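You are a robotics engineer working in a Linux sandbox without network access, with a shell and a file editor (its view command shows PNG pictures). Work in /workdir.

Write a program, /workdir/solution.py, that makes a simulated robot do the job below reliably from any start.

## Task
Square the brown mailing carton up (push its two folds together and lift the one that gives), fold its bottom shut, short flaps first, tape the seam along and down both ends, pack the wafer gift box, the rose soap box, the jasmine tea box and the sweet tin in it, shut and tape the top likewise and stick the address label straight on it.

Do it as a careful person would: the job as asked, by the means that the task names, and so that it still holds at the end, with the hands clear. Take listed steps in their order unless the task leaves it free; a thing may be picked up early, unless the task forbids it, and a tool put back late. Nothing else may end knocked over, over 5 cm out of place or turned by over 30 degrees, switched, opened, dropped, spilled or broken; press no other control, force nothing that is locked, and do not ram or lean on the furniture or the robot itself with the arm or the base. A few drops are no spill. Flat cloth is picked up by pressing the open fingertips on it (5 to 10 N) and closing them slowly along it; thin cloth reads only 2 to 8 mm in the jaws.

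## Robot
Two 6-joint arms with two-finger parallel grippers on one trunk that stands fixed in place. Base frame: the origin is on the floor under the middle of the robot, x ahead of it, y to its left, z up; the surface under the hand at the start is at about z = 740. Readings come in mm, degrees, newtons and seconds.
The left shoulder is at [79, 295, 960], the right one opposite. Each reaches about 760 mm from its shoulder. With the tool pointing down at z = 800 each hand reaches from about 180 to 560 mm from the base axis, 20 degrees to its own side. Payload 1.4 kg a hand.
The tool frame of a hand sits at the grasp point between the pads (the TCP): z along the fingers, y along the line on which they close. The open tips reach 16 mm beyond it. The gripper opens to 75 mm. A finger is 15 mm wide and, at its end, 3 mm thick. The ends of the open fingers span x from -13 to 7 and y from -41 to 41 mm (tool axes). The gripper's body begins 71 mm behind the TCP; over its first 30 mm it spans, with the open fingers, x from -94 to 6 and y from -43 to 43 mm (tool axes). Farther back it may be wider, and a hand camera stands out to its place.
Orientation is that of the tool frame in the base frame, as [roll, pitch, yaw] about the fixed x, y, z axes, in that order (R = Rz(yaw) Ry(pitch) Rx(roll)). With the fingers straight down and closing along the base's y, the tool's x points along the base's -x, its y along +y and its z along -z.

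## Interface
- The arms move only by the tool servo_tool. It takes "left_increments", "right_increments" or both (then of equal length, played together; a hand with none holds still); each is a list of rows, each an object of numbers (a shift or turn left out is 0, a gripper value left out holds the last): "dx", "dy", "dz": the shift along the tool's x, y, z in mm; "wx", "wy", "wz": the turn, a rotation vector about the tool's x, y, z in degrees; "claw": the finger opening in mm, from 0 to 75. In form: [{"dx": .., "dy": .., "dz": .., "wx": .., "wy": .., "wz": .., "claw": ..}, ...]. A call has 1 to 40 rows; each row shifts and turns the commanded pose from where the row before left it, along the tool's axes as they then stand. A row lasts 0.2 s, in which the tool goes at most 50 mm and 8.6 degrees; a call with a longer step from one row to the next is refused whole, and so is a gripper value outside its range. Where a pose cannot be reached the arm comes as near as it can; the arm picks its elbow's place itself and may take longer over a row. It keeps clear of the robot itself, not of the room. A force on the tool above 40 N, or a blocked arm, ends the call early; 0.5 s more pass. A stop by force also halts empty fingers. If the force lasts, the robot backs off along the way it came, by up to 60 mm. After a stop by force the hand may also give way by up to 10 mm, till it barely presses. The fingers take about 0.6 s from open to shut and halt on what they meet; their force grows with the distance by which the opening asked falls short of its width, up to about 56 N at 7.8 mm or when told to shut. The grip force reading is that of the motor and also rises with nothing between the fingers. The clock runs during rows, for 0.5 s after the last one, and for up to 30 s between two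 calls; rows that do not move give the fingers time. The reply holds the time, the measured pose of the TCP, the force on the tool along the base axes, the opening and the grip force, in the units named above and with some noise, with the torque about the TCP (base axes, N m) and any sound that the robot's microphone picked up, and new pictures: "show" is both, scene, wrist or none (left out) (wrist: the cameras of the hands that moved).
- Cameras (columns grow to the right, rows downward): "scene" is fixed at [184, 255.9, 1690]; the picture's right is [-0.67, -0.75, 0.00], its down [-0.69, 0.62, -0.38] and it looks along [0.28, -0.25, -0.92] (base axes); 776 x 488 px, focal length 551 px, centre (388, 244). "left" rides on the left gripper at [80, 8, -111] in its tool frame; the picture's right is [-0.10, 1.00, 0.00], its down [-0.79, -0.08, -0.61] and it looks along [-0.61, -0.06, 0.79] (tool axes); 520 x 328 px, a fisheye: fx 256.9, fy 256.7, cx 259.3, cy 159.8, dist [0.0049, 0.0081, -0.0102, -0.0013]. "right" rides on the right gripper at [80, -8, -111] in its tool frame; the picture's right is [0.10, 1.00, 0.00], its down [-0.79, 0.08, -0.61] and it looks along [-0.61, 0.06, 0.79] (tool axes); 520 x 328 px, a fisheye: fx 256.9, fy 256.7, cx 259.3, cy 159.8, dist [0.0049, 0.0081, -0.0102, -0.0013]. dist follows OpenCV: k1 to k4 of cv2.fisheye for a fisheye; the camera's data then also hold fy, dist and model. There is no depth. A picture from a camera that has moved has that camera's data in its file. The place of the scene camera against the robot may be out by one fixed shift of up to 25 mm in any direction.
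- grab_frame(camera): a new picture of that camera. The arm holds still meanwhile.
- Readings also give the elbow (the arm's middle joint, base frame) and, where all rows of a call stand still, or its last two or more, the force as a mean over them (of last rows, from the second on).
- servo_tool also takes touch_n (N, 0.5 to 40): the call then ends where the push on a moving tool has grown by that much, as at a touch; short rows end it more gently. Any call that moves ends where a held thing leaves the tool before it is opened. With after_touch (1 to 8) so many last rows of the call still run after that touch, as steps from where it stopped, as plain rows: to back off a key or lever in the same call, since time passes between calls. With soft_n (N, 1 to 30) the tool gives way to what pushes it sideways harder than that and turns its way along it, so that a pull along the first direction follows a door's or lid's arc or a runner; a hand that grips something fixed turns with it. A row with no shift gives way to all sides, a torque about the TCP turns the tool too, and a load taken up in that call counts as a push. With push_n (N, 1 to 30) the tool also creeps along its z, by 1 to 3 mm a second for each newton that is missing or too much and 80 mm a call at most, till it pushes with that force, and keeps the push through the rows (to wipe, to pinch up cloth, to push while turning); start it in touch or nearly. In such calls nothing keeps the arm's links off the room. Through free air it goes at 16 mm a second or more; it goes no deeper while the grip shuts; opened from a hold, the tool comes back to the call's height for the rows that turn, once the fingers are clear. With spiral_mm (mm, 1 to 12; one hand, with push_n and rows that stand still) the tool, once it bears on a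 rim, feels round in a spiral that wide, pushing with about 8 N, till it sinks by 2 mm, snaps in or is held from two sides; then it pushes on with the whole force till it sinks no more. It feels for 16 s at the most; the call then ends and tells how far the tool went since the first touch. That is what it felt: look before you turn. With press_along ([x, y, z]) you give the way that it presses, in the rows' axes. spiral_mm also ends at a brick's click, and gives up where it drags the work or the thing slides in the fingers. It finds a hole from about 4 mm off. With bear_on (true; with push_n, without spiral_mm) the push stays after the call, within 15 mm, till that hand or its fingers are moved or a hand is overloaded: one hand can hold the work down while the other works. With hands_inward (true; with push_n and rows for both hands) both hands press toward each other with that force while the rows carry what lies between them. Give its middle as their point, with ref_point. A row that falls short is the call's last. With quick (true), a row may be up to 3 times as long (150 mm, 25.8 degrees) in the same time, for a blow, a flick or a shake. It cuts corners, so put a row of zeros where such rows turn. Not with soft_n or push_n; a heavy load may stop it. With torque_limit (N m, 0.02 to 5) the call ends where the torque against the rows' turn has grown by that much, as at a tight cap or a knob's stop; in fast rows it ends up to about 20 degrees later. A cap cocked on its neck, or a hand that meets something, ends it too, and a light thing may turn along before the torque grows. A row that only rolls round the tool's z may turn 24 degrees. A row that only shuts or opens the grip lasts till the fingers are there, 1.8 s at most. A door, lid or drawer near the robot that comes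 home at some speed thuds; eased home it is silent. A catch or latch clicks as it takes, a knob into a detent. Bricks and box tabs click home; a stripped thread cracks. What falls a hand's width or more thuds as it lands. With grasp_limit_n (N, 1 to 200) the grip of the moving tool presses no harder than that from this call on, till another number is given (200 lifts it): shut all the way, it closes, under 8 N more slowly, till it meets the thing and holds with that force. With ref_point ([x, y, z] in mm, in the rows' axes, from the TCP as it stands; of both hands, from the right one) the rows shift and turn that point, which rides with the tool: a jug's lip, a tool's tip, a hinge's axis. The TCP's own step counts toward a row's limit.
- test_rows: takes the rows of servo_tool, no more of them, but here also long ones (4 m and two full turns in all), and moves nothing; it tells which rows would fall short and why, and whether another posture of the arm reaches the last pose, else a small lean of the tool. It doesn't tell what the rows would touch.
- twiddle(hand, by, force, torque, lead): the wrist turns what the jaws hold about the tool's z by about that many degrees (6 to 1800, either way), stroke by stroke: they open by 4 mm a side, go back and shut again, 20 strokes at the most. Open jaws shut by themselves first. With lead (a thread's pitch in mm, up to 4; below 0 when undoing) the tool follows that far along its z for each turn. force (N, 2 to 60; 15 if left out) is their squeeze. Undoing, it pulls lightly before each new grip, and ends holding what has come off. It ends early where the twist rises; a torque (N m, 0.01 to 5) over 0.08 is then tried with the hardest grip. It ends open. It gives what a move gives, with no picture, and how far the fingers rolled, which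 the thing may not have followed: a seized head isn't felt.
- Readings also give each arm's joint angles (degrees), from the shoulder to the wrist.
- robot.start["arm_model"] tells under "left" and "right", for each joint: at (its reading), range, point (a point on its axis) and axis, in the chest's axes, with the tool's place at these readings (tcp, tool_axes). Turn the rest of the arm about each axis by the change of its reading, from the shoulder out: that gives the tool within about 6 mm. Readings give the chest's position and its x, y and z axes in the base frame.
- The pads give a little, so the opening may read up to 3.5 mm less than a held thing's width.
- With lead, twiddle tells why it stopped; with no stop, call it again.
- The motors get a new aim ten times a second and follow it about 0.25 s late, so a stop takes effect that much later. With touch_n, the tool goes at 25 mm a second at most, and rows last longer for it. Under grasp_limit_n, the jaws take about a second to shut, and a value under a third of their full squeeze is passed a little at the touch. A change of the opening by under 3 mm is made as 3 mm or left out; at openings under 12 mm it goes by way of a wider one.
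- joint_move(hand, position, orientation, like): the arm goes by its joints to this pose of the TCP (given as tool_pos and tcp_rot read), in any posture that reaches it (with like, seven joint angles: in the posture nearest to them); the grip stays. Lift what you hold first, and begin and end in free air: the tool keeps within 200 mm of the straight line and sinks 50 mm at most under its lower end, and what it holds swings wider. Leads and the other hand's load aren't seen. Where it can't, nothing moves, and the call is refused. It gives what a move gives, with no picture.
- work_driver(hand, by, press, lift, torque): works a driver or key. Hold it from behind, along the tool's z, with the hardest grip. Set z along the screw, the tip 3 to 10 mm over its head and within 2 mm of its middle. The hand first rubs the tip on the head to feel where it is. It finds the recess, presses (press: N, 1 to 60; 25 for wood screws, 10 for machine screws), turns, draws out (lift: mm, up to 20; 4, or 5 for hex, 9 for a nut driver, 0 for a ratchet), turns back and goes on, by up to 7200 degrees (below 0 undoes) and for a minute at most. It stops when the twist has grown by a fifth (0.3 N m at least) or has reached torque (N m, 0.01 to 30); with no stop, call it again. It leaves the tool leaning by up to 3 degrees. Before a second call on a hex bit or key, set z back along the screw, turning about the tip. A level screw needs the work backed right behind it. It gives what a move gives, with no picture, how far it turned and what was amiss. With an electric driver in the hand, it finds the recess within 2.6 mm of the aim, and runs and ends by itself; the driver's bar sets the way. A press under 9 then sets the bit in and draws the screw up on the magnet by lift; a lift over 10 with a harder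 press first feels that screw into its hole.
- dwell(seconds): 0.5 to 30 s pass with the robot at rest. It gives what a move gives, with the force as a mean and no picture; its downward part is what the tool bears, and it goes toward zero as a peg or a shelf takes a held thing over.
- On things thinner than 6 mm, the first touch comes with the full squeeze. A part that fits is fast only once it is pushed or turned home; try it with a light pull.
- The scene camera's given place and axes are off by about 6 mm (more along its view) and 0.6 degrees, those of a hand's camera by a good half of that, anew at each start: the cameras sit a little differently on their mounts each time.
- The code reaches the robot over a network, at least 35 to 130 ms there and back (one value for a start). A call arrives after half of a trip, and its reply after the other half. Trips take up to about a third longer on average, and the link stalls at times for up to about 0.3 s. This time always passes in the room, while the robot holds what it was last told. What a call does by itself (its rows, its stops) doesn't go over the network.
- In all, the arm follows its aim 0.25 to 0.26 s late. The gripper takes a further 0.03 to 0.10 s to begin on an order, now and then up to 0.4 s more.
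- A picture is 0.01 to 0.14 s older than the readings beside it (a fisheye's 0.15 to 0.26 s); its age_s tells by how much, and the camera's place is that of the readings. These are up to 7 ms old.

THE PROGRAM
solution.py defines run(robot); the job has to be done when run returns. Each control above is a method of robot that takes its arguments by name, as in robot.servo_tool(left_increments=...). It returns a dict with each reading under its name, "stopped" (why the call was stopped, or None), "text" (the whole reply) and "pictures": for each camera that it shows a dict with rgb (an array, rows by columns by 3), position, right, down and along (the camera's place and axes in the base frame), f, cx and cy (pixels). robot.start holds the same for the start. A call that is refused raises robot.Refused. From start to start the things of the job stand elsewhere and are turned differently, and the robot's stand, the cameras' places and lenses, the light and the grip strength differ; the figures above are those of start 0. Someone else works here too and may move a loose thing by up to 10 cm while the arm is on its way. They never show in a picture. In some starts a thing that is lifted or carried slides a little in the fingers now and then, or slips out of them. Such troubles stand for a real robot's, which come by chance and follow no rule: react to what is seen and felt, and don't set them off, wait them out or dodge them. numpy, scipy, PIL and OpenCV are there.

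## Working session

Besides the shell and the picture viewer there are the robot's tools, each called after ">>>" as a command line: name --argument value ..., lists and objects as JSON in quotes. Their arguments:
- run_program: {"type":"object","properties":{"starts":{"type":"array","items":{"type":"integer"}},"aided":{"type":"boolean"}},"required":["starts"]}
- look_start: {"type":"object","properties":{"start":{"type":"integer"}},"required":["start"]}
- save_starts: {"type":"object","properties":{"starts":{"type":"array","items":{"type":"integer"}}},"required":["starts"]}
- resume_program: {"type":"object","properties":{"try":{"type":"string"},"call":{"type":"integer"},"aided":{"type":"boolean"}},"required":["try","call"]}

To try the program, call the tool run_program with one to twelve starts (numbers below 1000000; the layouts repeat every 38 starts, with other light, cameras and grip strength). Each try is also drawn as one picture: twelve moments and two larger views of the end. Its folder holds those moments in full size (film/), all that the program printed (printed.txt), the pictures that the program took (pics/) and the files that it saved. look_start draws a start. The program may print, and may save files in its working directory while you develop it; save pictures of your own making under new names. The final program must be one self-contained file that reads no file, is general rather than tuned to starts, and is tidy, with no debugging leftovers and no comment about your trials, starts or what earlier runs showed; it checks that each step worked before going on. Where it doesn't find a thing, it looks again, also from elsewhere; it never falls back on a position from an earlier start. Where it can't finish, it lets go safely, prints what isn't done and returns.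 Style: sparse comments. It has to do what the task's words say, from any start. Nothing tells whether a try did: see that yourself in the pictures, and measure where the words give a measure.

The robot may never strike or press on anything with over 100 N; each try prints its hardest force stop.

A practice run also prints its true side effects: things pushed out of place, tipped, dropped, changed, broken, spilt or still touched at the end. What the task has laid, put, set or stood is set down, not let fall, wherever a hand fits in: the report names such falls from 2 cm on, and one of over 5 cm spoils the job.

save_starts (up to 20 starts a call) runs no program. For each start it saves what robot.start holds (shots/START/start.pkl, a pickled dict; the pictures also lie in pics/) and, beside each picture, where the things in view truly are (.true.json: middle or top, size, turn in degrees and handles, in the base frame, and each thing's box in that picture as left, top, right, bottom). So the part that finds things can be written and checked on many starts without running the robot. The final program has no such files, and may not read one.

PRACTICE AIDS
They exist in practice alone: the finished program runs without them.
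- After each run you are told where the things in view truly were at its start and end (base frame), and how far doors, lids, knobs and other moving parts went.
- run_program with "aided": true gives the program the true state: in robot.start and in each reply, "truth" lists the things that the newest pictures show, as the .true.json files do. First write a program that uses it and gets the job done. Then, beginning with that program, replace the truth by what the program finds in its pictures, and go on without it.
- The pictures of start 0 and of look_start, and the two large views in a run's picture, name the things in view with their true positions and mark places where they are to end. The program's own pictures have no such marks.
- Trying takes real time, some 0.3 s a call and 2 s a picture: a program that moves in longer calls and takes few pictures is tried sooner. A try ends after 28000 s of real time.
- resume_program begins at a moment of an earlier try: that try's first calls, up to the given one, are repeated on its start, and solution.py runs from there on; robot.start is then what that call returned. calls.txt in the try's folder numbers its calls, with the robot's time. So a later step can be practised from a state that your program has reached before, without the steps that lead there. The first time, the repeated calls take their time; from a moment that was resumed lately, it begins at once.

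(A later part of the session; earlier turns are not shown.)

```bash
cd /workdir && sed -n 430,900p solution.py
```

```text
HOLLOW = "carton's inside"


def block(T, low, high):
    low, high = vec(*low), vec(*high)
    return T @ pose((low + high) / 2), np.abs(high - low) / 2


def block_gap(solid, points):
    T, half = solid
    d = np.abs(T[:3, :3].T @ np.reshape(points, (-1, 3)).T - (T[:3, 3] @ T[:3, :3])[:, None]) - half[:, None]
    return (norm(np.maximum(d, 0).T) + np.minimum(d.max(0), 0)).reshape(np.shape(points)[:-1])


def hand_balls(hand, opening):
    h, c = opening / 2, 8 * SIDE[hand]
    half = vec((-2, h + 2, 11, 5), (-5, h + 2, 0, 7), (-2, h + 4, -15, 8), (-22, h + 3, -15, 8), (-5, h + 7, -35, 11),
               (-42, h + 5, -36, 11), (-8, h + 9, -56, 15), (-75, h + 6, -58, 16), (-18, 22, -80, 23), (-72, 22, -80, 23),
               (-85, 47, -76, 12))
    middle = vec((-44, 0, -120, 32), (-44, 0, -175, 36), (20, c, -128, 9), (55, c, -128, 9), (88, c, -123, 19))
    return np.vstack([half, half * vec(1, -1, 1, 1), middle])


def arm_balls(hand, q, on_tool):
    """Middles and radii of balls that cover an arm and what rides on its tool."""
    T, places, turns = chain(hand, q)
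    shoulder, elbow, wrist, cross = (places[..., i, :] for i in (1, 2, 3, 4))
    knee = elbow + 55 * np.cross(unit(wrist - elbow), turns[..., 2, :])
    ahead = -turns[..., 4, :]
    links = [(cross + 65 * ahead, 36), (wrist + 45 * ahead, 38), (wrist, 42), (elbow, 55)]
    links += [(wrist + (knee - wrist) * s, 38) for s in (0.2, 0.4, 0.6, 0.8)]
    links += [(shoulder + (elbow - shoulder) * s, 52) for s in (0.25, 0.5, 0.75)]
    tool = np.einsum("...ij,nj->...ni", T[..., :3, :3], on_tool[:, :3]) + T[..., None, :3, 3]
    return (np.concatenate([tool, np.stack([p for p, _ in links], -2)], -2),
            np.concatenate([on_tool[:, 3], [r for _, r in links]]))


class Room:
    """What the arms must keep clear of."""

    def __init__(self):
        self.solids = {"table": [block(pose(), (100, -1200, 500), (1500, 1200, TABLE))],
                       "robot": [block(pose(), (-300, -445, 700), (172, 445, 864)),
                                 *(block(pose((60, y, 0)), (-50, -60, 800), (48, 60, 915)) for y in (-300, 300)),
                                 block(pose(), (-300, -170, 700), (0, 170, 1800))]}

    def gap(self, points, radii, skip=()):
        least = np.full(points.shape[:-2], 1e3)
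        for name, solids in self.solids.items():
            if not name.startswith(tuple(skip)):
                for solid in solids:
                    least = np.minimum(least, (block_gap(solid, points) - radii).min(-1))
        return least


def balls_gap(a, b):
    squares = norm(a[0])[..., :, None] ** 2 + norm(b[0])[..., None, :] ** 2 - 2 * a[0] @ b[0].swapaxes(-1, -2)
    return (np.sqrt(np.abs(squares)) - a[1][:, None] - b[1]).min((-1, -2))


def own_gap(balls):
    """How far a hand keeps from its own upper arm."""
    middles, radii = balls
    return balls_gap((middles[..., :-11, :], radii[:-11]), (middles[..., -3:, :], radii[-3:])) - 10


def find_route(start, goal, gap, margin):
    """Joint waypoints from start to goal that keep the margin as well as the two ends allow."""
    scale = vec(7, 7, 6, 4.5, 3.5, 2.5)
    ends = np.array([start, goal])
    given = gap(ends) - 2

    def free(q):
        needed = (given + 0.12 * norm((q[:, None] - ends) * scale)).min(1)
        return gap(q) >= np.minimum(needed, margin)

    def linked(a, b):
        return free(np.linspace(a, b, int(norm((a - b) * scale) / 14) + 3)).all()

    if linked(start, goal):
        return [start, goal]
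    rng = np.random.default_rng(0)
    for spread in (22, 35, 55):
        along = np.clip(rng.uniform(-0.3, 1.3, (500, 1)), 0, 1)
        q = start + (goal - start) * along + rng.normal(size=(500, 6)) * rng.uniform(0.15, 1, (500, 1)) * spread
        q = np.clip(q, Q_LOW + 4, Q_HIGH - 4)
        nodes = np.vstack([ends, q[free(q)][:200]])
        cost = norm((nodes[:, None] - nodes) * scale) + 15
        checked = set()
        for _ in range(500):
            length, before = dijkstra(cost, indices=0, return_predecessors=True)
            if not np.isfinite(length[1]):
                break
            way = [1]
            while way[0]:
                way.insert(0, before[way[0]])
            for i, j in zip(way, way[1:]):
                if (i, j) not in checked and not linked(nodes[i], nodes[j]):
                    cost[i, j] = cost[j, i] = 0
                    break
                checked.add((i, j))
            else:
                return list(nodes[way])
    return None


# ---------------------------------------------------------------- moving

FLAWLESS = pose(), np.zeros(6)


class Arms:
    """Turns poses into servo rows, and keeps track of what each hand was told and holds."""

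    def __init__(self, robot, room):
        self.robot, self.room, self.reading = robot, room, robot.start
        self.flaws = dict.fromkeys(HANDS, FLAWLESS)
        self.aim = {h: self.at(h) for h in HANDS}
        self.sent = {h: read_pose(self.reading, h) for h in HANDS}
        self.load, self.shut = dict.fromkeys(HANDS), dict.fromkeys(HANDS, False)

    def zero_errors(self, hand, q):
        return self.flaws[hand][1] + wind_up(hand, q, -0.9 * UP, (-40, 0, -120))

    def truly(self, hand, motors):
        return self.flaws[hand][0] @ chain(hand, motors + self.zero_errors(hand, motors))[0]

    def motors(self, hand, T):
        """The motor angles that truly give these poses, and the degrees that they have to spare."""
        q, spare = solve(hand, inv(self.flaws[hand][0]) @ T)
        q = q - self.zero_errors(hand, q)
        return q, np.minimum(spare, np.minimum(q - Q_LOW, Q_HIGH - q).min(-1))

    def at(self, hand, reading=None):
        return self.truly(hand, solve(hand, read_pose(reading or self.reading, hand))[0])

    def opening(self, hand):
        return self.reading[hand + "_opening"]

    def force(self, hand):
        return vec(*(self.reading.get(hand + "_mean force") or self.reading[hand + "_contact_force"]))

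    def balls(self, hand, q=None, opening=None):
        on_tool = hand_balls(hand, self.opening(hand) if opening is None else opening)
        if self.load[hand]:
            on_tool = np.vstack([on_tool, self.load[hand]["balls"]])
        return arm_balls(hand, solve(hand, self.at(hand))[0] if q is None else q, on_tool)

    def ease(self, hand, poses, skip=(), opening=None, other=True):
        """How comfortably a hand takes a path, or each of many: spare degrees, or half the spare millimetres."""
        poses = np.array(poses, ndmin=3)
        paths = poses.reshape(-1, *poses.shape[-3:])
        motors, spare = self.motors(hand, paths)
        spare = spare.min(-1)
        able = spare > -6
        if able.any():
            balls = self.balls(hand, solve(hand, paths[able])[0], opening)
            other_shoulder = vec((85, -310 * SIDE[hand], 1030)), vec(92)
            gap = np.min([self.room.gap(*balls, skip), balls_gap(balls, other_shoulder), own_gap(balls)], 0)
            if other:
                as_read = self.balls(hand, motors[able], opening)
                gap = np.min([gap, self.room.gap(*as_read, self.room.solids.keys() - {"robot"}) + 2,
                              balls_gap(balls, self.balls(OTHER[hand])) - 10], 0)
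            spare[able] = np.minimum(spare[able], gap.min(-1) / 2)
        return spare.reshape(poses.shape[:-3])[()]

    def ease_both(self, paths, skip=(), opening=None):
        between = balls_gap(*(self.balls(h, solve(h, paths[h])[0], opening) for h in HANDS)).min()
        return min((between - 10) / 2, *(self.ease(h, paths[h], skip, opening, other=False) for h in HANDS))

    def command(self, hand, T):
        q = self.motors(hand, T)[0]
        if self.load[hand]:
            q = q + wind_up(hand, q, UP * self.load[hand]["weight"], self.load[hand]["middle"])
        return chain(hand, np.clip(q, Q_LOW, Q_HIGH))[0]

    def move(self, paths, speed=200, claw=None, rest=0, turn=40, **options):
        """Leads the hands together through their waypoints, at speed mm and turn degrees a second."""
        paths = {h: np.reshape(p, (-1, 4, 4)) for h, p in paths.items()}
        track = {h: [self.sent[h]] for h in paths}
        for k in range(max(map(len, paths.values()))):
            goal = {h: self.command(h, p[min(k, len(p) - 1)]) for h, p in paths.items()}
            steps = [np.divide(apart(track[h][-1], goal[h]), (speed * 0.2, turn * 0.2)) for h in paths]
            n = max(1, int(np.ceil(np.max(steps))))
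            for h in paths:
                track[h] += list(blend(track[h][-1], goal[h], np.arange(1, n + 1) / n))
        for h in paths:
            track[h] += track[h][-1:] * rest
            self.aim[h] = paths[h][-1]
        claw = claw if isinstance(claw, dict) else dict.fromkeys(paths, claw)
        for first in range(0, len(track[h]) - 1, 40):
            self.send({h: t[first:first + 41] for h, t in track.items()}, claw, options)

    def send(self, track, claw, options):
        rows = {}
        if not any(self.shut[h] for h in track):
            options = {"grasp_limit_n": 200, **options}
        for h, poses in track.items():
            steps = inv(np.array(poses[:-1])) @ np.array(poses[1:])
            values = np.hstack([steps[:, :3, 3], rotvec(steps[:, :3, :3])]).tolist()
            grip = {} if claw.get(h) is None else {"claw": float(claw[h])}
            self.shut[h] = grip["claw"] == 0 if grip else self.shut[h]
            rows[h + "_increments"] = [dict(zip(("dx", "dy", "dz", "wx", "wy", "wz"), v), **grip) for v in values]
        self.reading = reply = self.robot.servo_tool(**rows, **options)
        self.sent.update({h: poses[-1] for h, poses in track.items()})
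        cut_short = reply["stopped"] or "out of reach" in reply["text"] and "a pose was out of reach"
        if cut_short:
            for h in HANDS:
                self.sent[h], self.aim[h] = read_pose(reply, h), self.at(h)
        for h, load in self.load.items():
            if load and (self.opening(h) < load["width"] - 12 or "(%s hand): the held thing left" % h in reply["text"]):
                self.load[h] = None
                raise Trouble("the %s slipped out of the fingers" % load["name"])
        if cut_short:
            raise Trouble(cut_short)

    def go(self, hand, path, **options):
        self.move({hand: path}, **options)

    def grip(self, hand, opening, **options):
        self.go(hand, self.aim[hand], claw=opening, **options)
        return self.opening(hand)

    def settle(self, hand, T, within=1.5):
        """Goes to a pose and works off what friction leaves of the way."""
        self.go(hand, T, speed=100, rest=1)
        for _ in range(2):
            miss = T[:3, 3] - self.at(hand)[:3, 3]
            if norm(miss) > within:
                self.go(hand, shifted(self.aim[hand], np.clip(miss, -8, 8)), rest=1)

    def travel(self, hand, T, claw=None, rest=0):
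        """Goes to a pose by a way that keeps clear of everything."""
        start, goal = solve(hand, self.aim[hand])[0], solve(hand, T)[0]
        if self.motors(hand, T)[1] < -4:
            raise Trouble("the %s hand cannot reach its place" % hand)
        other = self.balls(OTHER[hand])
        opening = max(self.opening(hand), claw or 0)

        def gap(q):
            balls = self.balls(hand, q, opening)
            return np.min([self.room.gap(*balls, [HOLLOW]), balls_gap(balls, other) - 10, own_gap(balls) + 10], 0)

        way = find_route(start, goal, gap, 22) or find_route(start, goal, gap, 7)
        if way is None:
            raise Trouble("there is no clear way for the %s hand" % hand)
        fine = chain(hand, np.vstack([np.linspace(a, b, int(np.abs(a - b).max() * 2) + 2)
                                      for a, b in zip(way, way[1:])]))[0]
        steps = inv(fine[:-1]) @ fine[1:]
        pace = (36, 7) if self.load[hand] else (44, 7.6)
        rows = np.cumsum(np.maximum(norm(steps[:, :3, 3]) / pace[0], norm(rotvec(steps[:, :3, :3])) / pace[1]))
        marks = np.searchsorted(rows, np.linspace(0, rows[-1], int(rows[-1]) + 2)[1:-1])
        self.go(hand, [*fine[marks + 1], T], speed=248, turn=42.5, claw=claw, rest=rest)
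        read = read_pose(self.reading, hand)
        if not self.load[hand] and np.any(np.greater(apart(read, self.sent[hand]), (12, 5))):
            self.sent[hand] = read
            self.go(hand, T, rest=rest)

    def jump(self, hand, T):
        """Goes by the joints, which also makes the commanded pose certain again."""
        C = self.command(hand, T)
        with suppress(self.robot.Refused):
            angles = Rotation.from_matrix(C[:3, :3]).as_euler("xyz", degrees=True)
            self.reading = self.robot.joint_move(hand=hand, position=C[:3, 3].tolist(), orientation=angles.tolist())
            self.sent[hand], self.aim[hand] = C, T
            if self.reading["stopped"]:
                self.sent[hand], self.aim[hand] = read_pose(self.reading, hand), self.at(hand)


def worry(ease, enough=6):
    """A cost that grows as the ease falls short."""
    return np.where(ease > -4, (np.maximum(enough - ease, 0) / 5) ** 2, np.inf)


def choose(options, rate, what, enough=6):
    """The first option that rates well enough, or else the best one that will just do."""
    rated = []
    for option in options:
        rated.append((rate(option), option))
        if rated[-1][0] >= enough:
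            break
    score, option = max(rated, key=lambda pair: pair[0], default=(-99, None))
    if score < -4:
        raise Trouble("no room or reach to " + what)
    return option


# ---------------------------------------------------------------- the things
# A carton's frame lies on the table under its middle: x away from the robot, y to the left along the seam.

HALF_W, HALF_L, WALL, FLAP, BOARD = 75.0, 105.0, 101.0, 76.5, 3.8
OUT_W, OUT_L = HALF_W + BOARD, HALF_L + BOARD
HALF_TUBE = WALL / 2 + FLAP
RIM = {"bottom": FLAP + WALL, "top": BOARD / 2 + WALL}
ROLLER, ROLL, HANDLE = vec(141, -51, 30), vec(36.5, 7.3, 30), vec(-52, -21, 30)
GOODS = {"wafer gift box": (110, 50, 34, "yellow"), "rose soap box": (80, 52, 30, "pink"),
         "jasmine tea box": (75, 50, 38, "teal"), "sweet tin": (52, 52, 35, "shiny red")}
TOP_ONLY = dict(rings=(1,), uprights=False)
BEAM = slab((-70, -420, 810), (180, 400, 865), "grey")


class Shape:
    """A thing's parts, and how its angles arrange them in its frame."""

    odds = 1.0

    def __init__(self, parts, arrange=None, angles=(), leeway=(), yaws=(-90, 90), doubt=400, probes=None):
        self.parts, self.angles, self.leeway, self.yaws, self.doubt = parts, vec(*angles), leeway, yaws, doubt
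        self.arrange = arrange or (lambda angles: pose(np.zeros((len(parts), 3))))
        corners = [apply(T, part.corners) for part, T in zip(parts, self.arrange(self.angles))]
        self.corners = np.vstack(corners)
        self.outline = cv2.convexHull(np.float32(self.corners[:, :2]))[:, 0]
        rng = np.random.default_rng(0)
        count = 40 // len(parts) + 1
        inner = [(part.colour, 0.9 * rng.dirichlet(np.full(len(c), 1.5 / len(c)), count) @ c + 0.1 * c.mean(0))
                 for part, c in zip(parts, corners)]
        ways = rz(np.arange(0, 360, 22.5))[:, :, 0]
        reach = [next(r for r in range(0, 400, 4) if cv2.pointPolygonTest(
            self.outline, tuple(map(float, self.outline.mean(0) + r * way[:2])), True) < -12) for way in ways]
        self.probes = probes or inner + [("table", vec(*self.outline.mean(0), 0) + ways * np.c_[reach])]

    def blocks(self, T):
        return [block(T @ P, part.corners.min(0), part.corners.max(0))
                for part, P in zip(self.parts, self.arrange(self.angles))]


def carton_panels(shear, upper, lower):
    """Poses of the walls (far, left, near, right) and their flaps, about the middle of the upright tube."""
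    poses = []
    for i in range(4):
        middle = vec(0, HALF_L, 0) if i % 2 else HALF_W * vec(cos(shear), sin(shear), 0)
        wall = pose(middle * (1 if i < 2 else -1), rz(90 * i + shear * (i % 2))) @ pose((BOARD / 2, 0, 0))
        hinge = UP * (WALL / 2 - BOARD * (i % 2))
        poses += [wall, wall @ pose(hinge, ry(-upper[i])), wall @ pose(-hinge, rx(180) @ ry(-lower))]
    return np.array(poses)


def carton_shape(end, flaps=(0, 0, 0, 0), leeway=(0.01,) * 5, shear=0):
    """The carton with its bottom or its top end up, or lying with its open end toward the robot."""
    parts = []
    for half, short in [(HALF_L, 0), (HALF_W, BOARD)] * 2:
        parts += [slab((-BOARD / 2, -half, short - WALL / 2), (BOARD / 2, half, WALL / 2 - short), "card")]
        parts += [slab((-BOARD / 2, 2 - half, 0), (BOARD / 2, half - 2, FLAP - short / 3), "card")] * 2

    def arrange(a):
        if end in RIM:
            return raised(carton_panels(a[0], a[1:], 90 * (end == "top")), RIM[end] - WALL / 2)
        body = pose((0, HALF_W * sin(a[0]), BOARD + HALF_W * cos(a[0])), ry(-90))
        return body @ carton_panels(a[0], a[1:], 90 * (end == "tipped"))

    shape = Shape(parts, arrange, (shear, *flaps), leeway)
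    shape.end = end
    return shape


class Loose(Shape):
    """A thing that can be picked up, lying turned by R. Let go when turned by onward, it falls toward its proper face."""

    def __init__(self, parts, R, onward, balls, weight, squeeze, **search):
        def resting(R):
            return pose(-UP * min((part.corners @ R[2]).min() for part in parts), R)

        self.lie, self.weight, self.squeeze = resting(R), weight, squeeze
        super().__init__(parts, lambda angles: np.array([self.lie] * len(parts)), **search)
        self.tipped, self.odds = (None, 1.0) if onward is None else (resting(onward) @ inv(self.lie), 0.85)
        self.balls = np.c_[apply(self.lie, balls[:, :3]), balls[:, 3]]
        self.width, self.holds, self.turns = None, [], (0, 180)

    def load(self, grip):
        return dict(grip=grip, width=self.width, weight=self.weight, middle=apply(inv(grip), self.balls[:, :3].mean(0)),
                    balls=np.c_[apply(inv(grip), self.balls[:, :3]), self.balls[:, 3]])


def good_lies(x, y, z, colour):
    part = drum((0, 0), x / 2, -z / 2, z / 2, colour) if x == y else slab((-x / 2, -y / 2, -z / 2), (x / 2, y / 2, z / 2), colour)
    balls = vec(*product((17 - x / 2, 0, x / 2 - 17), (-10, 10), [0], [22]))
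    for R, onward in [(rx(0), None), (rx(90), rx(42)), (rx(90) @ rz(90), rx(52) @ rz(90))][:3 - (x == y)]:
        is_round = x == y and onward is None
        shape = Loose([part], R, onward, balls, 1, 11 if colour == "teal" else 22, yaws=(0, 1) if is_round else (-90, 90))
        length, shape.width, height = np.abs(R) @ (x, y, z)
        shape.holds = [(0, 0, height - 15), (22 - length / 2, 0, height - 15)][:1 + (length > 60)]
        shape.turns = range(0, 360, 30 if is_round else 180)
        yield shape


def gun_lies():
    hub = drum(ROLL, 36, 56, 58, "red", **TOP_ONLY)
    plate = Prism([(-41, -32), (97, -42), (138, -41), (66, 27), (-41, 21)], 0, 2, "steel", rings=(0,), uprights=False, only=(0, 2, 3, 4))
    roll, roller = drum(ROLL, 54, 6.5, 54.5, "tape"), drum(ROLLER, 11.5, 0, 57, "dark")
    handle = slab((-152, -32, 16), (-23, -10, 44), "red")
    balls = vec((141, -51, 44, 14), (141, -51, 16, 14), (115, -35, 15, 16), (*ROLL, 30), (-138, -21, 30, 18),
                (-105, -21, 30, 18), (-70, -21, 30, 18), *[(*(ROLL + rz(a) @ (28, 0, 0)), 28) for a in range(0, 360, 60)])
    on_back, on_front, on_hub = ry(-21.8) @ rx(-90), ry(-6) @ rx(90), ry(-4.5) @ rx(180)
    for parts, R, onward in (([hub, roll, handle], rx(0), None), ([roll, handle], on_back, rx(45) @ on_back),
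                             ([roll, handle], on_front, rx(-45) @ on_front), ([handle, plate, roll], on_hub, rx(-14) @ on_back)):
        shape = Loose(parts + [roller], R, onward, balls, 4.5, 200, yaws=(-180, 180), doubt=900)
        shape.width, shape.holds = np.abs(R[1]) @ (0, 22, 28), [apply(shape.lie, HANDLE) + (4 if onward is None else -11, 0, -13)]
        yield shape


def leaflet_shape():
    sheet, across = pose((-96, 0, 2), ry(28)), range(-200, 201, 25)
    margin = [(0, y, 14) for y in across] + list(product([0], (-203, 203), range(40, 290, 40)))
    table = [(-110, y, 0) for y in across] + list(product((-90, -70, -50), (-228, 228), [0]))
    drawings = list(product([0], (-148, -135, -122, -13, 0, 13, 122, 135, 148), (45, 130, 215)))
    return Shape([slab((0, -210, 0), (1, 210, 297), "paper")], lambda a: sheet[None], doubt=20000,
                 probes=[("paper", apply(sheet, margin)), ("table", vec(*table)), ("card", apply(sheet, drawings))])


LIES = {"gun": list(gun_lies()), **{name: list(good_lies(*size)) for name, size in GOODS.items()}}
SHAPES = {
    "flat carton": Shape([slab((-127, -255, 9), (127, -45, 12.9), "card", **TOP_ONLY),
                          slab((-122, -150, 0), (122, 0, BOARD), "card", **TOP_ONLY),
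                          slab((-127, -105, 0), (127, 105, 4.5), "card", **TOP_ONLY)],
                         lambda a: np.array([pose(), pose((0, 105, 3.5), rx(-2)), pose()]), yaws=(-75, 75)),
    "feeder": Shape([slab((-83.5, -38.5, 75), (31.5, 38.5, 76), "white", **TOP_ONLY),
                     slab((-51, -59, 0), (58, 59, 74.3), "grey")], doubt=3000),
    "leaflet": leaflet_shape(),
    **{name: lies[0] for name, lies in LIES.items()}}


def finger_shape():
    """Straight stretches of the open fingers' outline as the hand's own camera sees it."""
    plates = [Prism(outline, -0.1, 0, "black", uprights=False, only=(0,)) for outline in (
        [(-35.5, 0), (-54.6, -30), (0, -30)], [(64.9, -42), (52.3, -12), (38, -42)], [(48.6, -2), (45.8, 14), (38, -2)])]
    poses = np.array([pose((0, 41.5, 0), rx(90))] + [pose((0, 0, 0), rz(90) @ rx(90))] * 2)
    return plates * 2, np.vstack([poses, np.diag([1, -1, 1, 1]) @ poses])


# ---------------------------------------------------------------- seeing

class Eyes:
    """Finds the things in the pictures, and learns from them how the cameras and the arms are truly set."""

    def __init__(self, robot, arms):
        self.robot, self.arms = robot, arms
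        self.gain = dict.fromkeys(("scene", *HANDS), np.ones(3))
        self.reset()

    def reset(self):
        self.arms.flaws = dict.fromkeys(HANDS, FLAWLESS)
        self.askew = dict.fromkeys(("scene", *HANDS), pose())
        self.places, self.shapes, self.doubts = {}, dict(SHAPES), {}
        self.table = vec((-100, -900), (1100, -900), (1100, 900), (-100, 900))

    def view(self, camera, reading=None):
        reading = reading or self.arms.reading
        if camera not in reading["pictures"]:
            reading["pictures"][camera] = self.robot.grab_frame(camera=camera)["pictures"][camera]
        view = View(reading["pictures"][camera], self.gain[camera])
        view.camera = camera
        if camera in HANDS:
            view.motors = solve(camera, read_pose(reading, camera))[0]
            view.given = inv(read_pose(reading, camera)) @ view.given
        view.T = self.camera_pose(view)
        view.hide_part(BEAM)
        for hand in HANDS:
            T, half = self.arms.at(hand, reading), reading[hand + "_opening"] / 2
            if hand != camera:
                view.hide_balls(*arm_balls(hand, solve(hand, T)[0], hand_balls(hand, 2 * half)))
                continue
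            finger = [*product((-16, 5), (half, half + 8), (17,)), *product((-90, 0), (half, half + 30), (-45, -72))]
            hulls = finger, finger * vec(1, -1, 1), list(product((-94, 0), (-47, 0, 47), (-63, -150)))
            view.clear *= 1 - view.silhouette(apply(T, corners) for corners in hulls)
        return view

    def camera_pose(self, view):
        holder = self.arms.truly(view.camera, view.motors) if view.camera in HANDS else pose()
        return holder @ view.given @ self.askew[view.camera]
```

```bash
cd /workdir && sed -n 900,1370p solution.py
```

```text
    def others(self, name):
        return [(part, T @ P) for other, T in self.places.items() if other != name for shape in [self.shapes[other]]
                for part, P in zip(shape.parts, shape.arrange(shape.angles))]

    def refine(self, name, shape, views, guess):
        def frame(x):
            return guess @ pose((x[0], x[1], 0), rz(x[2]))

        x, count, share = fit(views, shape.parts, lambda x: frame(x) @ shape.arrange(x[3:]), (0, 0, 0, *shape.angles),
                              (30, 30, np.ptp(shape.yaws) / 8, *shape.leeway), others=self.others(name))
        colour = self.colour_score(shape, views, frame(x)[None])[0]
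        share *= np.clip(min(count / 24, colour / 15), 0, 1)
        if name in LIES and "carton" in self.places:
            corners = apply(inv(self.places["carton"]) @ frame(x), shape.corners)
            share *= (np.abs(corners[:, :2]) + (8 if name in GOODS else 40) > (HALF_W, HALF_L)).any(1).all()
        merit = float(share) ** 2 * count * shape.odds
        if name == "carton":
            merit *= self.card_covered(views, shape.parts, frame(x) @ shape.arrange(x[3:])) ** 8
        return dict(T=frame(x), shape=shape, angles=x[3:], count=count, colour=colour, share=share, merit=merit)

    def card_covered(self, views, parts, poses):
        """By how many the brown pixels outnumber the others where these parts would show."""
        hulls = [apply(T, part.corners) for part, T in zip(parts, poses)]
        brown = [(2 * np.maximum(v.likeness("card"), v.likeness("tape")) - 1) * v.clear * v.silhouette(hulls) for v in views]
        return max(sum(float(b.sum()) for b in brown), 1)

    def carton_moved(self):
        """Whether the carton's outline fits the scene clearly better somewhere else."""
        shape, view, ways = self.shapes["carton"], self.view("scene"), rz(np.arange(0, 360, 45))[:, :, 0]
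        poses = self.places["carton"] @ shape.arrange(shape.angles)
        view.clear *= 1 - view.silhouette(apply(T, part.corners) for part, T in self.others("carton"))
        here, *elsewhere = (self.card_covered([view], shape.parts, shifted(poses, step)) for step in (0 * UP, *25 * ways, *70 * ways))
        return max(elsewhere) > here + 900

    def colour_score(self, shape, views, poses, thinning=1):
        return sum(view.evidence(colour, apply(poses, points[::thinning])).sum(1) for view in views for colour, points in shape.probes)

    def candidates(self, name, shape, views, guess=None):
        """The poses at which the thing's colours fit the pictures best."""
        near, spread = (placed(550, 0, 0), 720) if guess is None else (guess, 140)
        step = max(7, np.ptp(shape.outline, axis=0).min() / 12)
        colour, points = shape.probes[0]
        middle = points.mean(0) * (1, 1, 0)
        grid = np.mgrid[-spread:spread:step, -spread:spread:step, 0:1].reshape(3, -1).T + apply(near, middle)
        grid = grid[self.on_table(grid[:, None]) > (-60 if name in GOODS else -120)]
        if name in GOODS and "gun" in self.places:
            gun = self.shapes["gun"].balls
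            grid = grid[(norm((grid[:, None] - apply(self.places["gun"], gun[:, :3]))[..., :2]) > gun[:, 3] + 8).all(1)]
        ring = rz(vec(0, 90, 180, 270)) @ vec(1.6 * step, 0, points[:, 2].mean())
        score = sum(view.evidence(colour, grid[:, None] + ring).sum(1) for view in views)
        yaws = np.arange(*shape.yaws, min(12, 3000 / np.ptp(shape.outline, axis=0).max())) + heading(near) * (name in ("carton", *GOODS))
        poses = (pose(grid[np.argsort(-score)[:shape.doubt], None], rz(yaws)) @ pose(-middle)).reshape(-1, 4, 4)
        for thinning, keep in ((5, 1500), (1, 400)):
            poses = poses[np.argsort(-self.colour_score(shape, views, poses, thinning))[:keep]]
        picked = []
        for T in poses:
            if len(picked) < 6 and all(np.any(np.greater(apart(T, P), (3 * step, 30))) for P in picked):
                picked.append(T)
        return picked

    def locate(self, name, views, guess=None):
        """Tries the guess first, then its surroundings; with no guess, the whole table. Of shapes in doubt, the best wins."""
        shapes = self.doubts.get(name) or [self.shapes[name]]
        if name != "carton" and "carton" in self.places:
            for view in views:
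                carton = view.silhouette([apply(self.places["carton"], self.shapes["carton"].corners)])
                view.clear *= 1 - cv2.erode(carton * view.likeness("tape"), np.ones((3, 3)))
        tries = [] if guess is None else [self.refine(name, shape, views, guess) for shape in shapes]
        if not any(t["share"] > 0.7 for t in tries):
            for shape in shapes:
                for T in self.candidates(name, shape, views, guess):
                    tries.append(self.refine(name, shape, views, T))
                    if tries[-1]["share"] > 0.7:
                        break
        found = max(tries, key=lambda t: t["merit"])
        if found["share"] < 0.42 or name not in GOODS and found["merit"] < 8:
            return None
        self.places[name], self.shapes[name], self.doubts[name] = found["T"], found["shape"], None
        self.shapes[name].angles = found["angles"]
        return found

    def learn_mounts(self, readings):
        parts, poses = finger_shape()
        for hand in HANDS:
            views = [View(r["pictures"][hand]) for r in readings]
            given = inv(read_pose(readings[0], hand)) @ views[0].T
            for view in views:
                view.T = given
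            x = fit(views, parts, lambda x: poses, (0, 0, 0), (4, 4, 4), cameras=lambda x: [given @ pose(x)] * len(views))[0]
            self.askew[hand] = pose(x)

    def learn_colours(self, views, F):
        """Balances each camera so that the flat carton has the same brown in all of them."""
        points = apply(F, list(product(range(-100, 101, 20), range(-230, 81, 20), [10])))
        for camera in self.gain:
            seen = np.vstack([sample(v.rgb, v.project(points))[v.evidence("card", points) > 0.3]
                              for v in views if v.camera == camera])
            if len(seen) > 10:
                gain = self.gain[camera] * vec(0.72, 0.564, 0.396) / np.median(seen, 0)
                self.gain[camera] = np.clip(gain / gain.mean(), 0.78, 1.25) * np.clip(gain.mean(), 0.8, 2)

    def learn_flaws(self, views, reaches):
        """Fits the joints' zero errors, the cameras' errors and the things' places to all the views at once.
        The tool is known to be read well where it stood at the start."""
        names, askew, places = list(self.places), dict(self.askew), dict(self.places)
        flaws = self.arms.flaws
        home = {h: solve(h, read_pose(self.robot.start, h))[0] for h in HANDS}

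        def cameras(x):
            self.askew["scene"] = pose(x[:3], turned(x[3:6]))
            for hand, v in zip(HANDS, x[6:36].reshape(2, 15)):
                self.askew[hand] = pose(askew[hand][:3, 3], turned(v[:3]))
                flaws[hand] = pose((0, 0, 0), turned(v[3:6])), v[9:]
                miss = (self.arms.truly(hand, home[hand]) - chain(hand, home[hand])[0])[:3, 3]
                flaws[hand] = shifted(flaws[hand][0], v[6:9] - miss), v[9:]
            return [self.camera_pose(view) for view in views]

        def place(x):
            for name, v in zip(names, x[36:].reshape(-1, 3)):
                self.places[name] = places[name] @ pose((v[0], v[1], 0), rz(v[2]))
            return np.vstack([self.places[n] @ self.shapes[n].arrange(self.shapes[n].angles) for n in names])

        usual = [0, 0, 0, 0, -0.7, 0, 2, 0, 1, 0, 0.5, 0, 0, 0, 0]
        leeway = [0.5, 0.5, 0.5, 0.5, 1, 0.1, 5, 5, 5, 0.5, 1.3, 1.3, 6, 1.3, 7]
        x, _, share = fit(views, [p for n in names for p in self.shapes[n].parts], place,
                          [0] * 6 + usual * 2 + [0, 0, 0] * len(names),
                          [20] * 3 + [1] * 3 + leeway * 2 + [60, 60, 10] * len(names), reaches, cameras)
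        cameras(x)
        place(x)
        return share

    def align_scene(self, views):
        """Brings the scene camera roughly into line with where the hands have seen the things."""
        def cameras(x):
            self.askew["scene"] = pose(x[:3], turned(x[3:]))
            return [self.camera_pose(view) for view in views]

        parts, poses = zip(*self.others(None))
        fit(views, parts, lambda x: np.array(poses), [0] * 6, [20] * 3 + [1] * 3, (32, 24, 16, 10), cameras)

    def learn_table(self, views):
        grid = np.moveaxis(np.mgrid[0:1100:5, -800:800:5, TABLE:TABLE + 1][..., 0], 0, -1)
        votes = sum(view.evidence("table", grid) for view in views)
        patches, _ = ndimage.label(ndimage.binary_opening(votes > 0.5, iterations=3))
        sizes = np.bincount(patches.ravel())
        green = grid[(patches > 0) & (sizes[patches] > 0.1 * sizes[1:].max())]
        covered = apply(self.places["flat carton"], list(product((-110, 110), (-240, 90), [0])))
        self.table = cv2.convexHull(np.float32(np.vstack([green, covered])[:, :2]))[:, 0]

    def on_table(self, points):
        """How far within the table's edge the outermost of the points lies."""
        inward = unit(np.roll(self.table, -1, 0) - self.table)[:, ::-1] * (-1, 1)
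        return (points[..., :2] @ inward.T - (self.table * inward).sum(1)).min((-1, -2))


# ---------------------------------------------------------------- finding, picking and placing

def stance(hand, x, y, z, yaw, lean, roll):
    return pose((x, y * SIDE[hand], z), down(yaw * SIDE[hand], lean, roll * SIDE[hand]))


AHEAD, INWARD, OUTWARD = (270, 150, 950, -10, 0, 0), (400, 310, 985, -75, 12, 15), (350, 130, 965, 35, 0, -25)
PARKED = (300, 420, 980, 0, 5, -20)
BESIDE = ((380, 420, 978, 5, 9, -22), (400, 470, 985, 20, 10, -25))
ASIDE = (220, 520, 985, -20, 10, 10)
ELSEWHERE = (PARKED, (420, 400, 985, 30, 15, -25), ASIDE, (260, 380, 985, -60, 30, 0), (60, 575, 990, 15, 0, 0))


def near(A, B, distance, angle):
    return np.all(np.less(apart(A, B), (distance, angle)))


class Bench:
    """Knows where the things on the table are, and moves them about."""

    def __init__(self, robot):
        self.robot, self.room = robot, Room()
        self.arms = Arms(robot, self.room)
        self.eyes = Eyes(robot, self.arms)
        self.spot = None
        self.reserved, self.homes, self.failed = [], {}, []

    def note(self, name, T, *shapes):
        """Remembers a thing's place, with its likeliest shape first."""
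        if shapes:
            self.eyes.shapes[name], self.eyes.doubts[name] = shapes[0], shapes
        self.eyes.places[name], self.room.solids[name] = T, self.eyes.shapes[name].blocks(T)
        if name == "carton":
            corners = self.eyes.shapes[name].corners
            self.room.solids[HOLLOW] = [block(T, corners.min(0) + 12, corners.max(0) - 12)]

    def forget(self, name):
        del self.eyes.places[name], self.room.solids[name]
        self.eyes.doubts[name] = LIES.get(name)

    def park(self, *hands, place=PARKED):
        for h in hands:
            if not near(self.arms.aim[h], stance(h, *place), 5, 5):
                self.arms.travel(h, stance(h, *place), claw=None if self.arms.load[h] else 75, rest=1)

    def make_way(self, hand, poses):
        """Parks the other hand clear of these poses."""
        def gap(place):
            other = self.arms.balls(OTHER[hand], solve(OTHER[hand], stance(OTHER[hand], *place))[0])
            return balls_gap(self.arms.balls(hand, solve(hand, poses)[0]), other).min()

        self.park(OTHER[hand], place=max((PARKED, ASIDE), key=lambda place: min(gap(place), 40)))

    def survey(self):
        """Looks over the table from several postures, and learns from that where everything is."""
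        self.eyes.view("scene")
        readings = [self.arms.reading]
        for left, right in ((AHEAD, AHEAD), (INWARD, OUTWARD), (OUTWARD, INWARD), (PARKED, PARKED)):
            self.arms.move({LEFT: stance(LEFT, *left), RIGHT: stance(RIGHT, *right)}, claw=75, rest=2, show="wrist")
            readings.append(self.arms.reading)
        self.take_stock(readings)
        for name, T in list(self.eyes.places.items()):
            self.note(name, T)
        for name in SHAPES.keys() - self.eyes.places.keys() - {"leaflet"}:
            self.look(name)
        return True

    def take_stock(self, readings):
        arms, eyes = self.arms, self.eyes

        def views():
            return [eyes.view("scene", readings[k]) for k in (0, -1)] + [eyes.view(h, r) for r in readings[1:] for h in HANDS]

        eyes.reset()
        eyes.learn_mounts(readings[1:])
        guess = eyes.candidates("flat carton", SHAPES["flat carton"], views())[0]
        eyes.learn_colours(views(), guess)
        if not any(eyes.locate("flat carton", [view], guess) for view in views()):
            raise Trouble("the carton is not to be seen")
        eyes.learn_colours(views(), eyes.places["flat carton"])
        eyes.learn_flaws(views(), (32, 24, 16, 10, 6))
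        for name in SHAPES:
            eyes.locate(name, views(), eyes.places.get(name))
        eyes.align_scene(views()[:2])
        share = eyes.learn_flaws(views(), (8, 5, 3, 2, 2))
        if share < 0.4:
            raise Trouble("the pictures do not agree")
        arms.aim = {h: arms.at(h) for h in HANDS}
        eyes.learn_table(views())

    def glance(self, name, cameras=("scene", *HANDS), guess=None):
        views = [self.eyes.view(camera) for camera in cameras]
        found = self.eyes.locate(name, views, self.eyes.places.get(name) if guess is None else guess)
        if found:
            self.note(name, found["T"])
        return found

    def look(self, name, cameras=("scene", *HANDS), guess=None):
        """Where a thing is now. If it does not show from here, the free hands look from elsewhere."""
        found = self.glance(name, cameras, guess)
        for place in ELSEWHERE:
            if found:
                break
            for h in HANDS:
                if h in cameras and not self.arms.load[h] and (place is PARKED or self.arms.ease(h, stance(h, *place)) > 3):
                    self.park(h, place=place)
            found = self.glance(name, guess=guess) or self.eyes.locate(name, [self.eyes.view(c) for c in ("scene", *HANDS)])
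        if not found:
            raise Trouble("the %s is not to be seen" % name)
        self.note(name, found["T"])
        return found["T"]

    def look_round(self):
        self.park(*HANDS)
        for name in (*LIES, "feeder"):
            if name in self.eyes.places or name == "gun":
                self.glance(name)

    def elbow_room(self, points, *skip):
        return self.room.gap(points + 30 * UP, 0, ("table", "robot", *skip))

    def footprint(self, name, T):
        corners = self.eyes.shapes[name].outline
        outline = np.vstack([np.linspace(a, b, int(norm(b - a) / 30) + 1, endpoint=False)
                             for a, b in zip(corners, np.roll(corners, 1, 0))] + [corners.mean(0)])
        return apply(T, np.c_[outline, np.zeros(len(outline))])

    def out_of_way(self, name, T):
        """How far a thing here is from the space that the carton needs, and from lying under the robot."""
        points, blocks = self.footprint(name, T), self.reserved + self.room.solids["robot"][:1]
        return np.min([norm(points - self.spot[:3, 3]) - 135] + [block_gap(b, points) for b in blocks], (0, -1))

    def room_for(self, name, T):
        points = self.footprint(name, T)
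        return np.min([self.eyes.on_table(points), self.elbow_room(points, name), self.out_of_way(name, T)], 0)

    def gape(self, name):
        return min(self.eyes.shapes[name].width + 34, 75)

    def grip_ease(self, name, hand, tools):
        """The ease of tool poses at a thing. It is lower near those at which a grip has failed."""
        ease = self.arms.ease(hand, np.stack([tools, raised(tools, 70)], -3), (name,), self.gape(name), other=False)
        for T in (T for h, T in self.failed if h == hand):
            alike = (norm((tools - T)[..., :3, 3]) < 25) & (norm((tools - T)[..., :3, :3]).max(-1) < 0.2)
            ease = np.where(alike, np.minimum(ease, 4) - 3, ease)
        return ease

    def hover(self, name, hand, above):
        """Goes to a pose in a thing's frame, and tells whether the thing is still there. In doubt, a look from afar decides."""
        planned, shape = self.eyes.places[name], self.eyes.shapes[name]

        def unmoved():
            return near(self.eyes.places[name], planned, 20, 10) and self.eyes.shapes[name] is shape

        self.arms.travel(hand, planned @ above, claw=75, rest=1)
        found = self.glance(name, ("scene", hand))
        if not (found and (unmoved() or found["merit"] > 20)):
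            self.park(hand)
            self.look(name)
            if unmoved():
                self.arms.travel(hand, self.eyes.places[name] @ above)
        self.eyes.doubts[name] = LIES[name]
        return unmoved()

    def pick(self, name, hand, grip, lift=60):
        """Takes a thing by a grip in its own frame, and tells whether that worked."""
        if not self.hover(name, hand, raised(grip, 70)):
            return False
        arms, T, shape = self.arms, self.eyes.places[name], self.eyes.shapes[name]
        self.failed.append((hand, T @ grip))
        arms.go(hand, raised(T @ grip, 42), claw=self.gape(name), speed=100)
        arms.settle(hand, T @ grip, 2.5)
        if near(arms.at(hand), T @ grip, 7, 6) and -5 < arms.grip(hand, 0, grasp_limit_n=shape.squeeze) - shape.width < 12:
            arms.load[hand] = dict(shape.load(grip), name=name, taken=T)
            self.failed.pop()
            self.homes.setdefault(name, T)
            self.forget(name)
        else:
            arms.grip(hand, 75)
        arms.go(hand, raised(T @ grip, lift if arms.load[hand] else 70), speed=100)
        return bool(arms.load[hand])

    def draw_near(self, name):
        """Draws a good that lies too far out for a grip toward an arm, with one finger's pad on its top edge."""
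        arms, T, shape = self.arms, self.eyes.places[name], self.eyes.shapes[name]
        out = {h: T[:2, 3] - (60, 300 * SIDE[h]) for h in HANDS}
        height = shape.corners[:, 2].max()
        opening = min(height - 8, 30)

        def way(hand, skew, lean, twist):
            line = placed(*T[:2, 3], atan(*out[hand][::-1]) + skew) @ pose((-100, 0, height))
            local = inv(T @ shape.lie) @ raised(line, -10)
            edge = line @ pose((shape.parts[0].hit(local[:3, 3], local[:3, 0]), 0, 0))
            points = [(-15, 0, 50), (-15, 0, 9), (12, 0, 9), (12, 0, 0), (-45, 0, 0), (-50, 0, 50)]
            return edge @ tips(points, down(0, lean) @ rz(twist)) @ pose((0, -np.sign(twist) * opening / 2, 0))

        def slant(style):
            """The pad gets farthest onto the top if the hand comes steeply, and square to a side."""
            hand, skew, lean, _ = style
            return abs(wrap(atan(*out[hand][::-1]) + skew - heading(T), 90)) + lean

        eases = {style: arms.ease(style[0], way(*style), (name,), opening, other=False)
                 for style in product(HANDS, (0, -15, 15, -30, 30), (54, 62, 46), (-80, 80))}
        if min(map(norm, out.values())) < 650 or max(eases.values()) < -4:
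            return False
        style = choose(sorted(eases, key=slant), eases.get, "draw it near", 2)
        hand, path = style[0], way(*style)
        self.make_way(hand, path)
        if self.hover(name, hand, inv(T) @ raised(path[0], 45)):
            arms.go(hand, path[0], claw=opening, speed=60)
            arms.go(hand, [*path[1:3], *pressing(hand, path[3:5], -3.5 * UP)], speed=35)
            arms.go(hand, path[5])
        self.park(hand)
        return True

    def put(self, hand, T, drag=False):
        arms, load = self.arms, self.arms.load[hand]
        name, goal = load["name"], T @ load["grip"]
        if drag:
            arms.go(hand, raised(goal, 6), speed=60, turn=25)
        else:
            arms.travel(hand, raised(goal, 60))
            arms.settle(hand, raised(goal, 14), 4)
        arms.load[hand] = None
        arms.go(hand, raised(arms.aim[hand], -7 if drag else -15), speed=50, rest=1)
        arms.grip(hand, self.gape(name))
        if T[2, 2] > 0.99:
            self.note(name, T, self.eyes.shapes[name])
            return arms.go(hand, raised(goal, 70), speed=150)
        clear = goal @ pose(-45 * UP)
        arms.go(hand, [clear, raised(clear, 110)], speed=80)
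        self.park(hand)

    def grips(self, name, askew=False):
        """Grips in the thing's frame that keep clear of it, with what speaks against each. They reach past the tin's axis."""
        shape = self.eyes.shapes[name]
        slants = [(-30, -20, -10, 0, 10, 20, 30), (-24, -12, 0, 12, 24)] if askew else [[0], [0]]
        hold, turn, lean, roll, skew = np.array(list(product(range(len(shape.holds)), shape.turns, (-15, 0, 12, 25, 38, 50), *slants))).T
        grips = pose(R=rz(turn * (hold > 0))) @ tips(np.array(shape.holds)[hold], down(skew + turn * (hold == 0), lean, roll))
        if name == "sweet tin":
            grips[:, :2, 3] += 12 * grips[:, :2, 2]
        balls = hand_balls(RIGHT, self.gape(name))
        clear = np.min([block_gap(b, apply(raised(grips, z), balls[:, :3])) - balls[:, 3]
                        for b in shape.blocks(pose()) for z in (0, 10)], (0, -1)) > -3
        return grips[clear], (0.3 * hold + np.abs(lean - 12) / 200 + 1.5 * askew + (roll ** 2 + skew ** 2) / 900)[clear]

    def plan_shift(self, name, T, wanted):
        """The first of the cheapest series of regrips that ends at a wanted place, or that tips a fallen thing over."""
        tipped = self.eyes.shapes[name].tipped
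        places = placed(*np.mgrid[100:700:35, -700:560:35, 0:360:15].reshape(3, -1)) @ pose(R=rz(heading(T)))
        crowded = worry(self.room_for(name, places) / 3 - (4 if tipped is None else 10), 5)
        places, crowded = places[crowded < np.inf], crowded[crowded < np.inf]
        if tipped is None:
            places, crowded = np.vstack([places, [self.homes.get(name, T)]]), np.r_[crowded, 3]
            to_go = crowded + wanted(places)
        else:
            places, crowded, to_go = np.vstack([places, places @ tipped]), np.r_[crowded, crowded], np.r_[crowded + np.inf, crowded]
        ways = [(h, grip, cost, worry(self.grip_ease(name, h, places @ grip))) for h in HANDS for grip, cost in zip(*self.grips(name))]
        for _, _, cost, strain in ways * 3:
            to_go = np.minimum(to_go, crowded + strain + 1 + cost + (strain + to_go).min())
        far = norm(places[:, :2, 3] - T[:2, 3]) + 1.5 * norm(rotvec(T[:3, :3].T @ places[:, :3, :3]))
        to_go += far / 1500
        moves = [(cost + worry(self.grip_ease(name, h, T @ grip)) + strain + to_go, places, h, grip, False)
                 for h, grip, cost, strain in ways]
        close = (far < 130) & (places[:, 2, 2] > 0.99)
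        grips, costs = self.grips(name, askew=True)
        for h in HANDS if close.any() else ():
            first = costs + worry(self.grip_ease(name, h, T @ grips))
            moves += [(first[k] + worry(self.grip_ease(name, h, places[close] @ grips[k])) + to_go[close], places[close], h, grips[k], True)
                      for k in np.argsort(first)[:25]]
        totals, places, hand, grip, drag = min(moves, key=lambda move: move[0].min())
        return totals.min(), hand, grip, places[totals.argmin()], drag

    def bring(self, name, wanted):
        """Moves a thing till it lies on its proper face at a place that costs little. Grips that are askew only drag it."""
        moves, drawn = 0, None
        for _ in range(9):
            T = self.look(name)
            if self.eyes.shapes[name].tipped is None and wanted(T[None])[0] < 0.7 + 0.6 * moves:
                return moves
            cost, hand, grip, goal, drag = self.plan_shift(name, T, wanted)
            unfit = name == "sweet tin" or drawn is not None and near(T, drawn, 10, 20)
            if cost > (30 if unfit else 6) and name in GOODS and self.draw_near(name):
                drawn = T
                continue
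            if cost == np.inf:
                raise Trouble("no room or reach to move the " + name)
            self.make_way(hand, np.array([T, goal]) @ grip)
            if self.pick(name, hand, grip, 6 if drag else 60):
                self.failed += [(hand, T @ grip)] * drag
                self.put(hand, goal, drag)
                moves += 1
        raise Trouble("the %s cannot be brought to its place" % name)

    def let_go(self):
        """Backs off, puts down what is held, and parks the hands."""
        arms = self.arms
        for h in (RIGHT, LEFT):
            with suppress(Trouble):
                opening = min(arms.opening(h) + 16, 75) if arms.shut[h] and not arms.load[h] else None
                arms.go(h, arms.at(h), claw=opening)
                if self.room.gap(*arms.balls(h), ("robot",)) < 60:
                    ways = [raised(arms.at(h) @ pose(-back * UP), up) for back, up in ((20, 75), (25, 40), (45, 10), (0, 45), (20, 0))]
                    arms.go(h, choose(ways, lambda T: arms.motors(h, T)[1], "back off", 1), speed=80)
        for h in (LEFT, RIGHT):
            with suppress(Trouble):
                if arms.load[h] and "taken" in arms.load[h]:
                    self.put(h, arms.load[h]["taken"])
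                self.park(h)
        for h in HANDS:
            with suppress(Trouble):
                self.park(h)
            arms.jump(h, stance(h, *PARKED))
```

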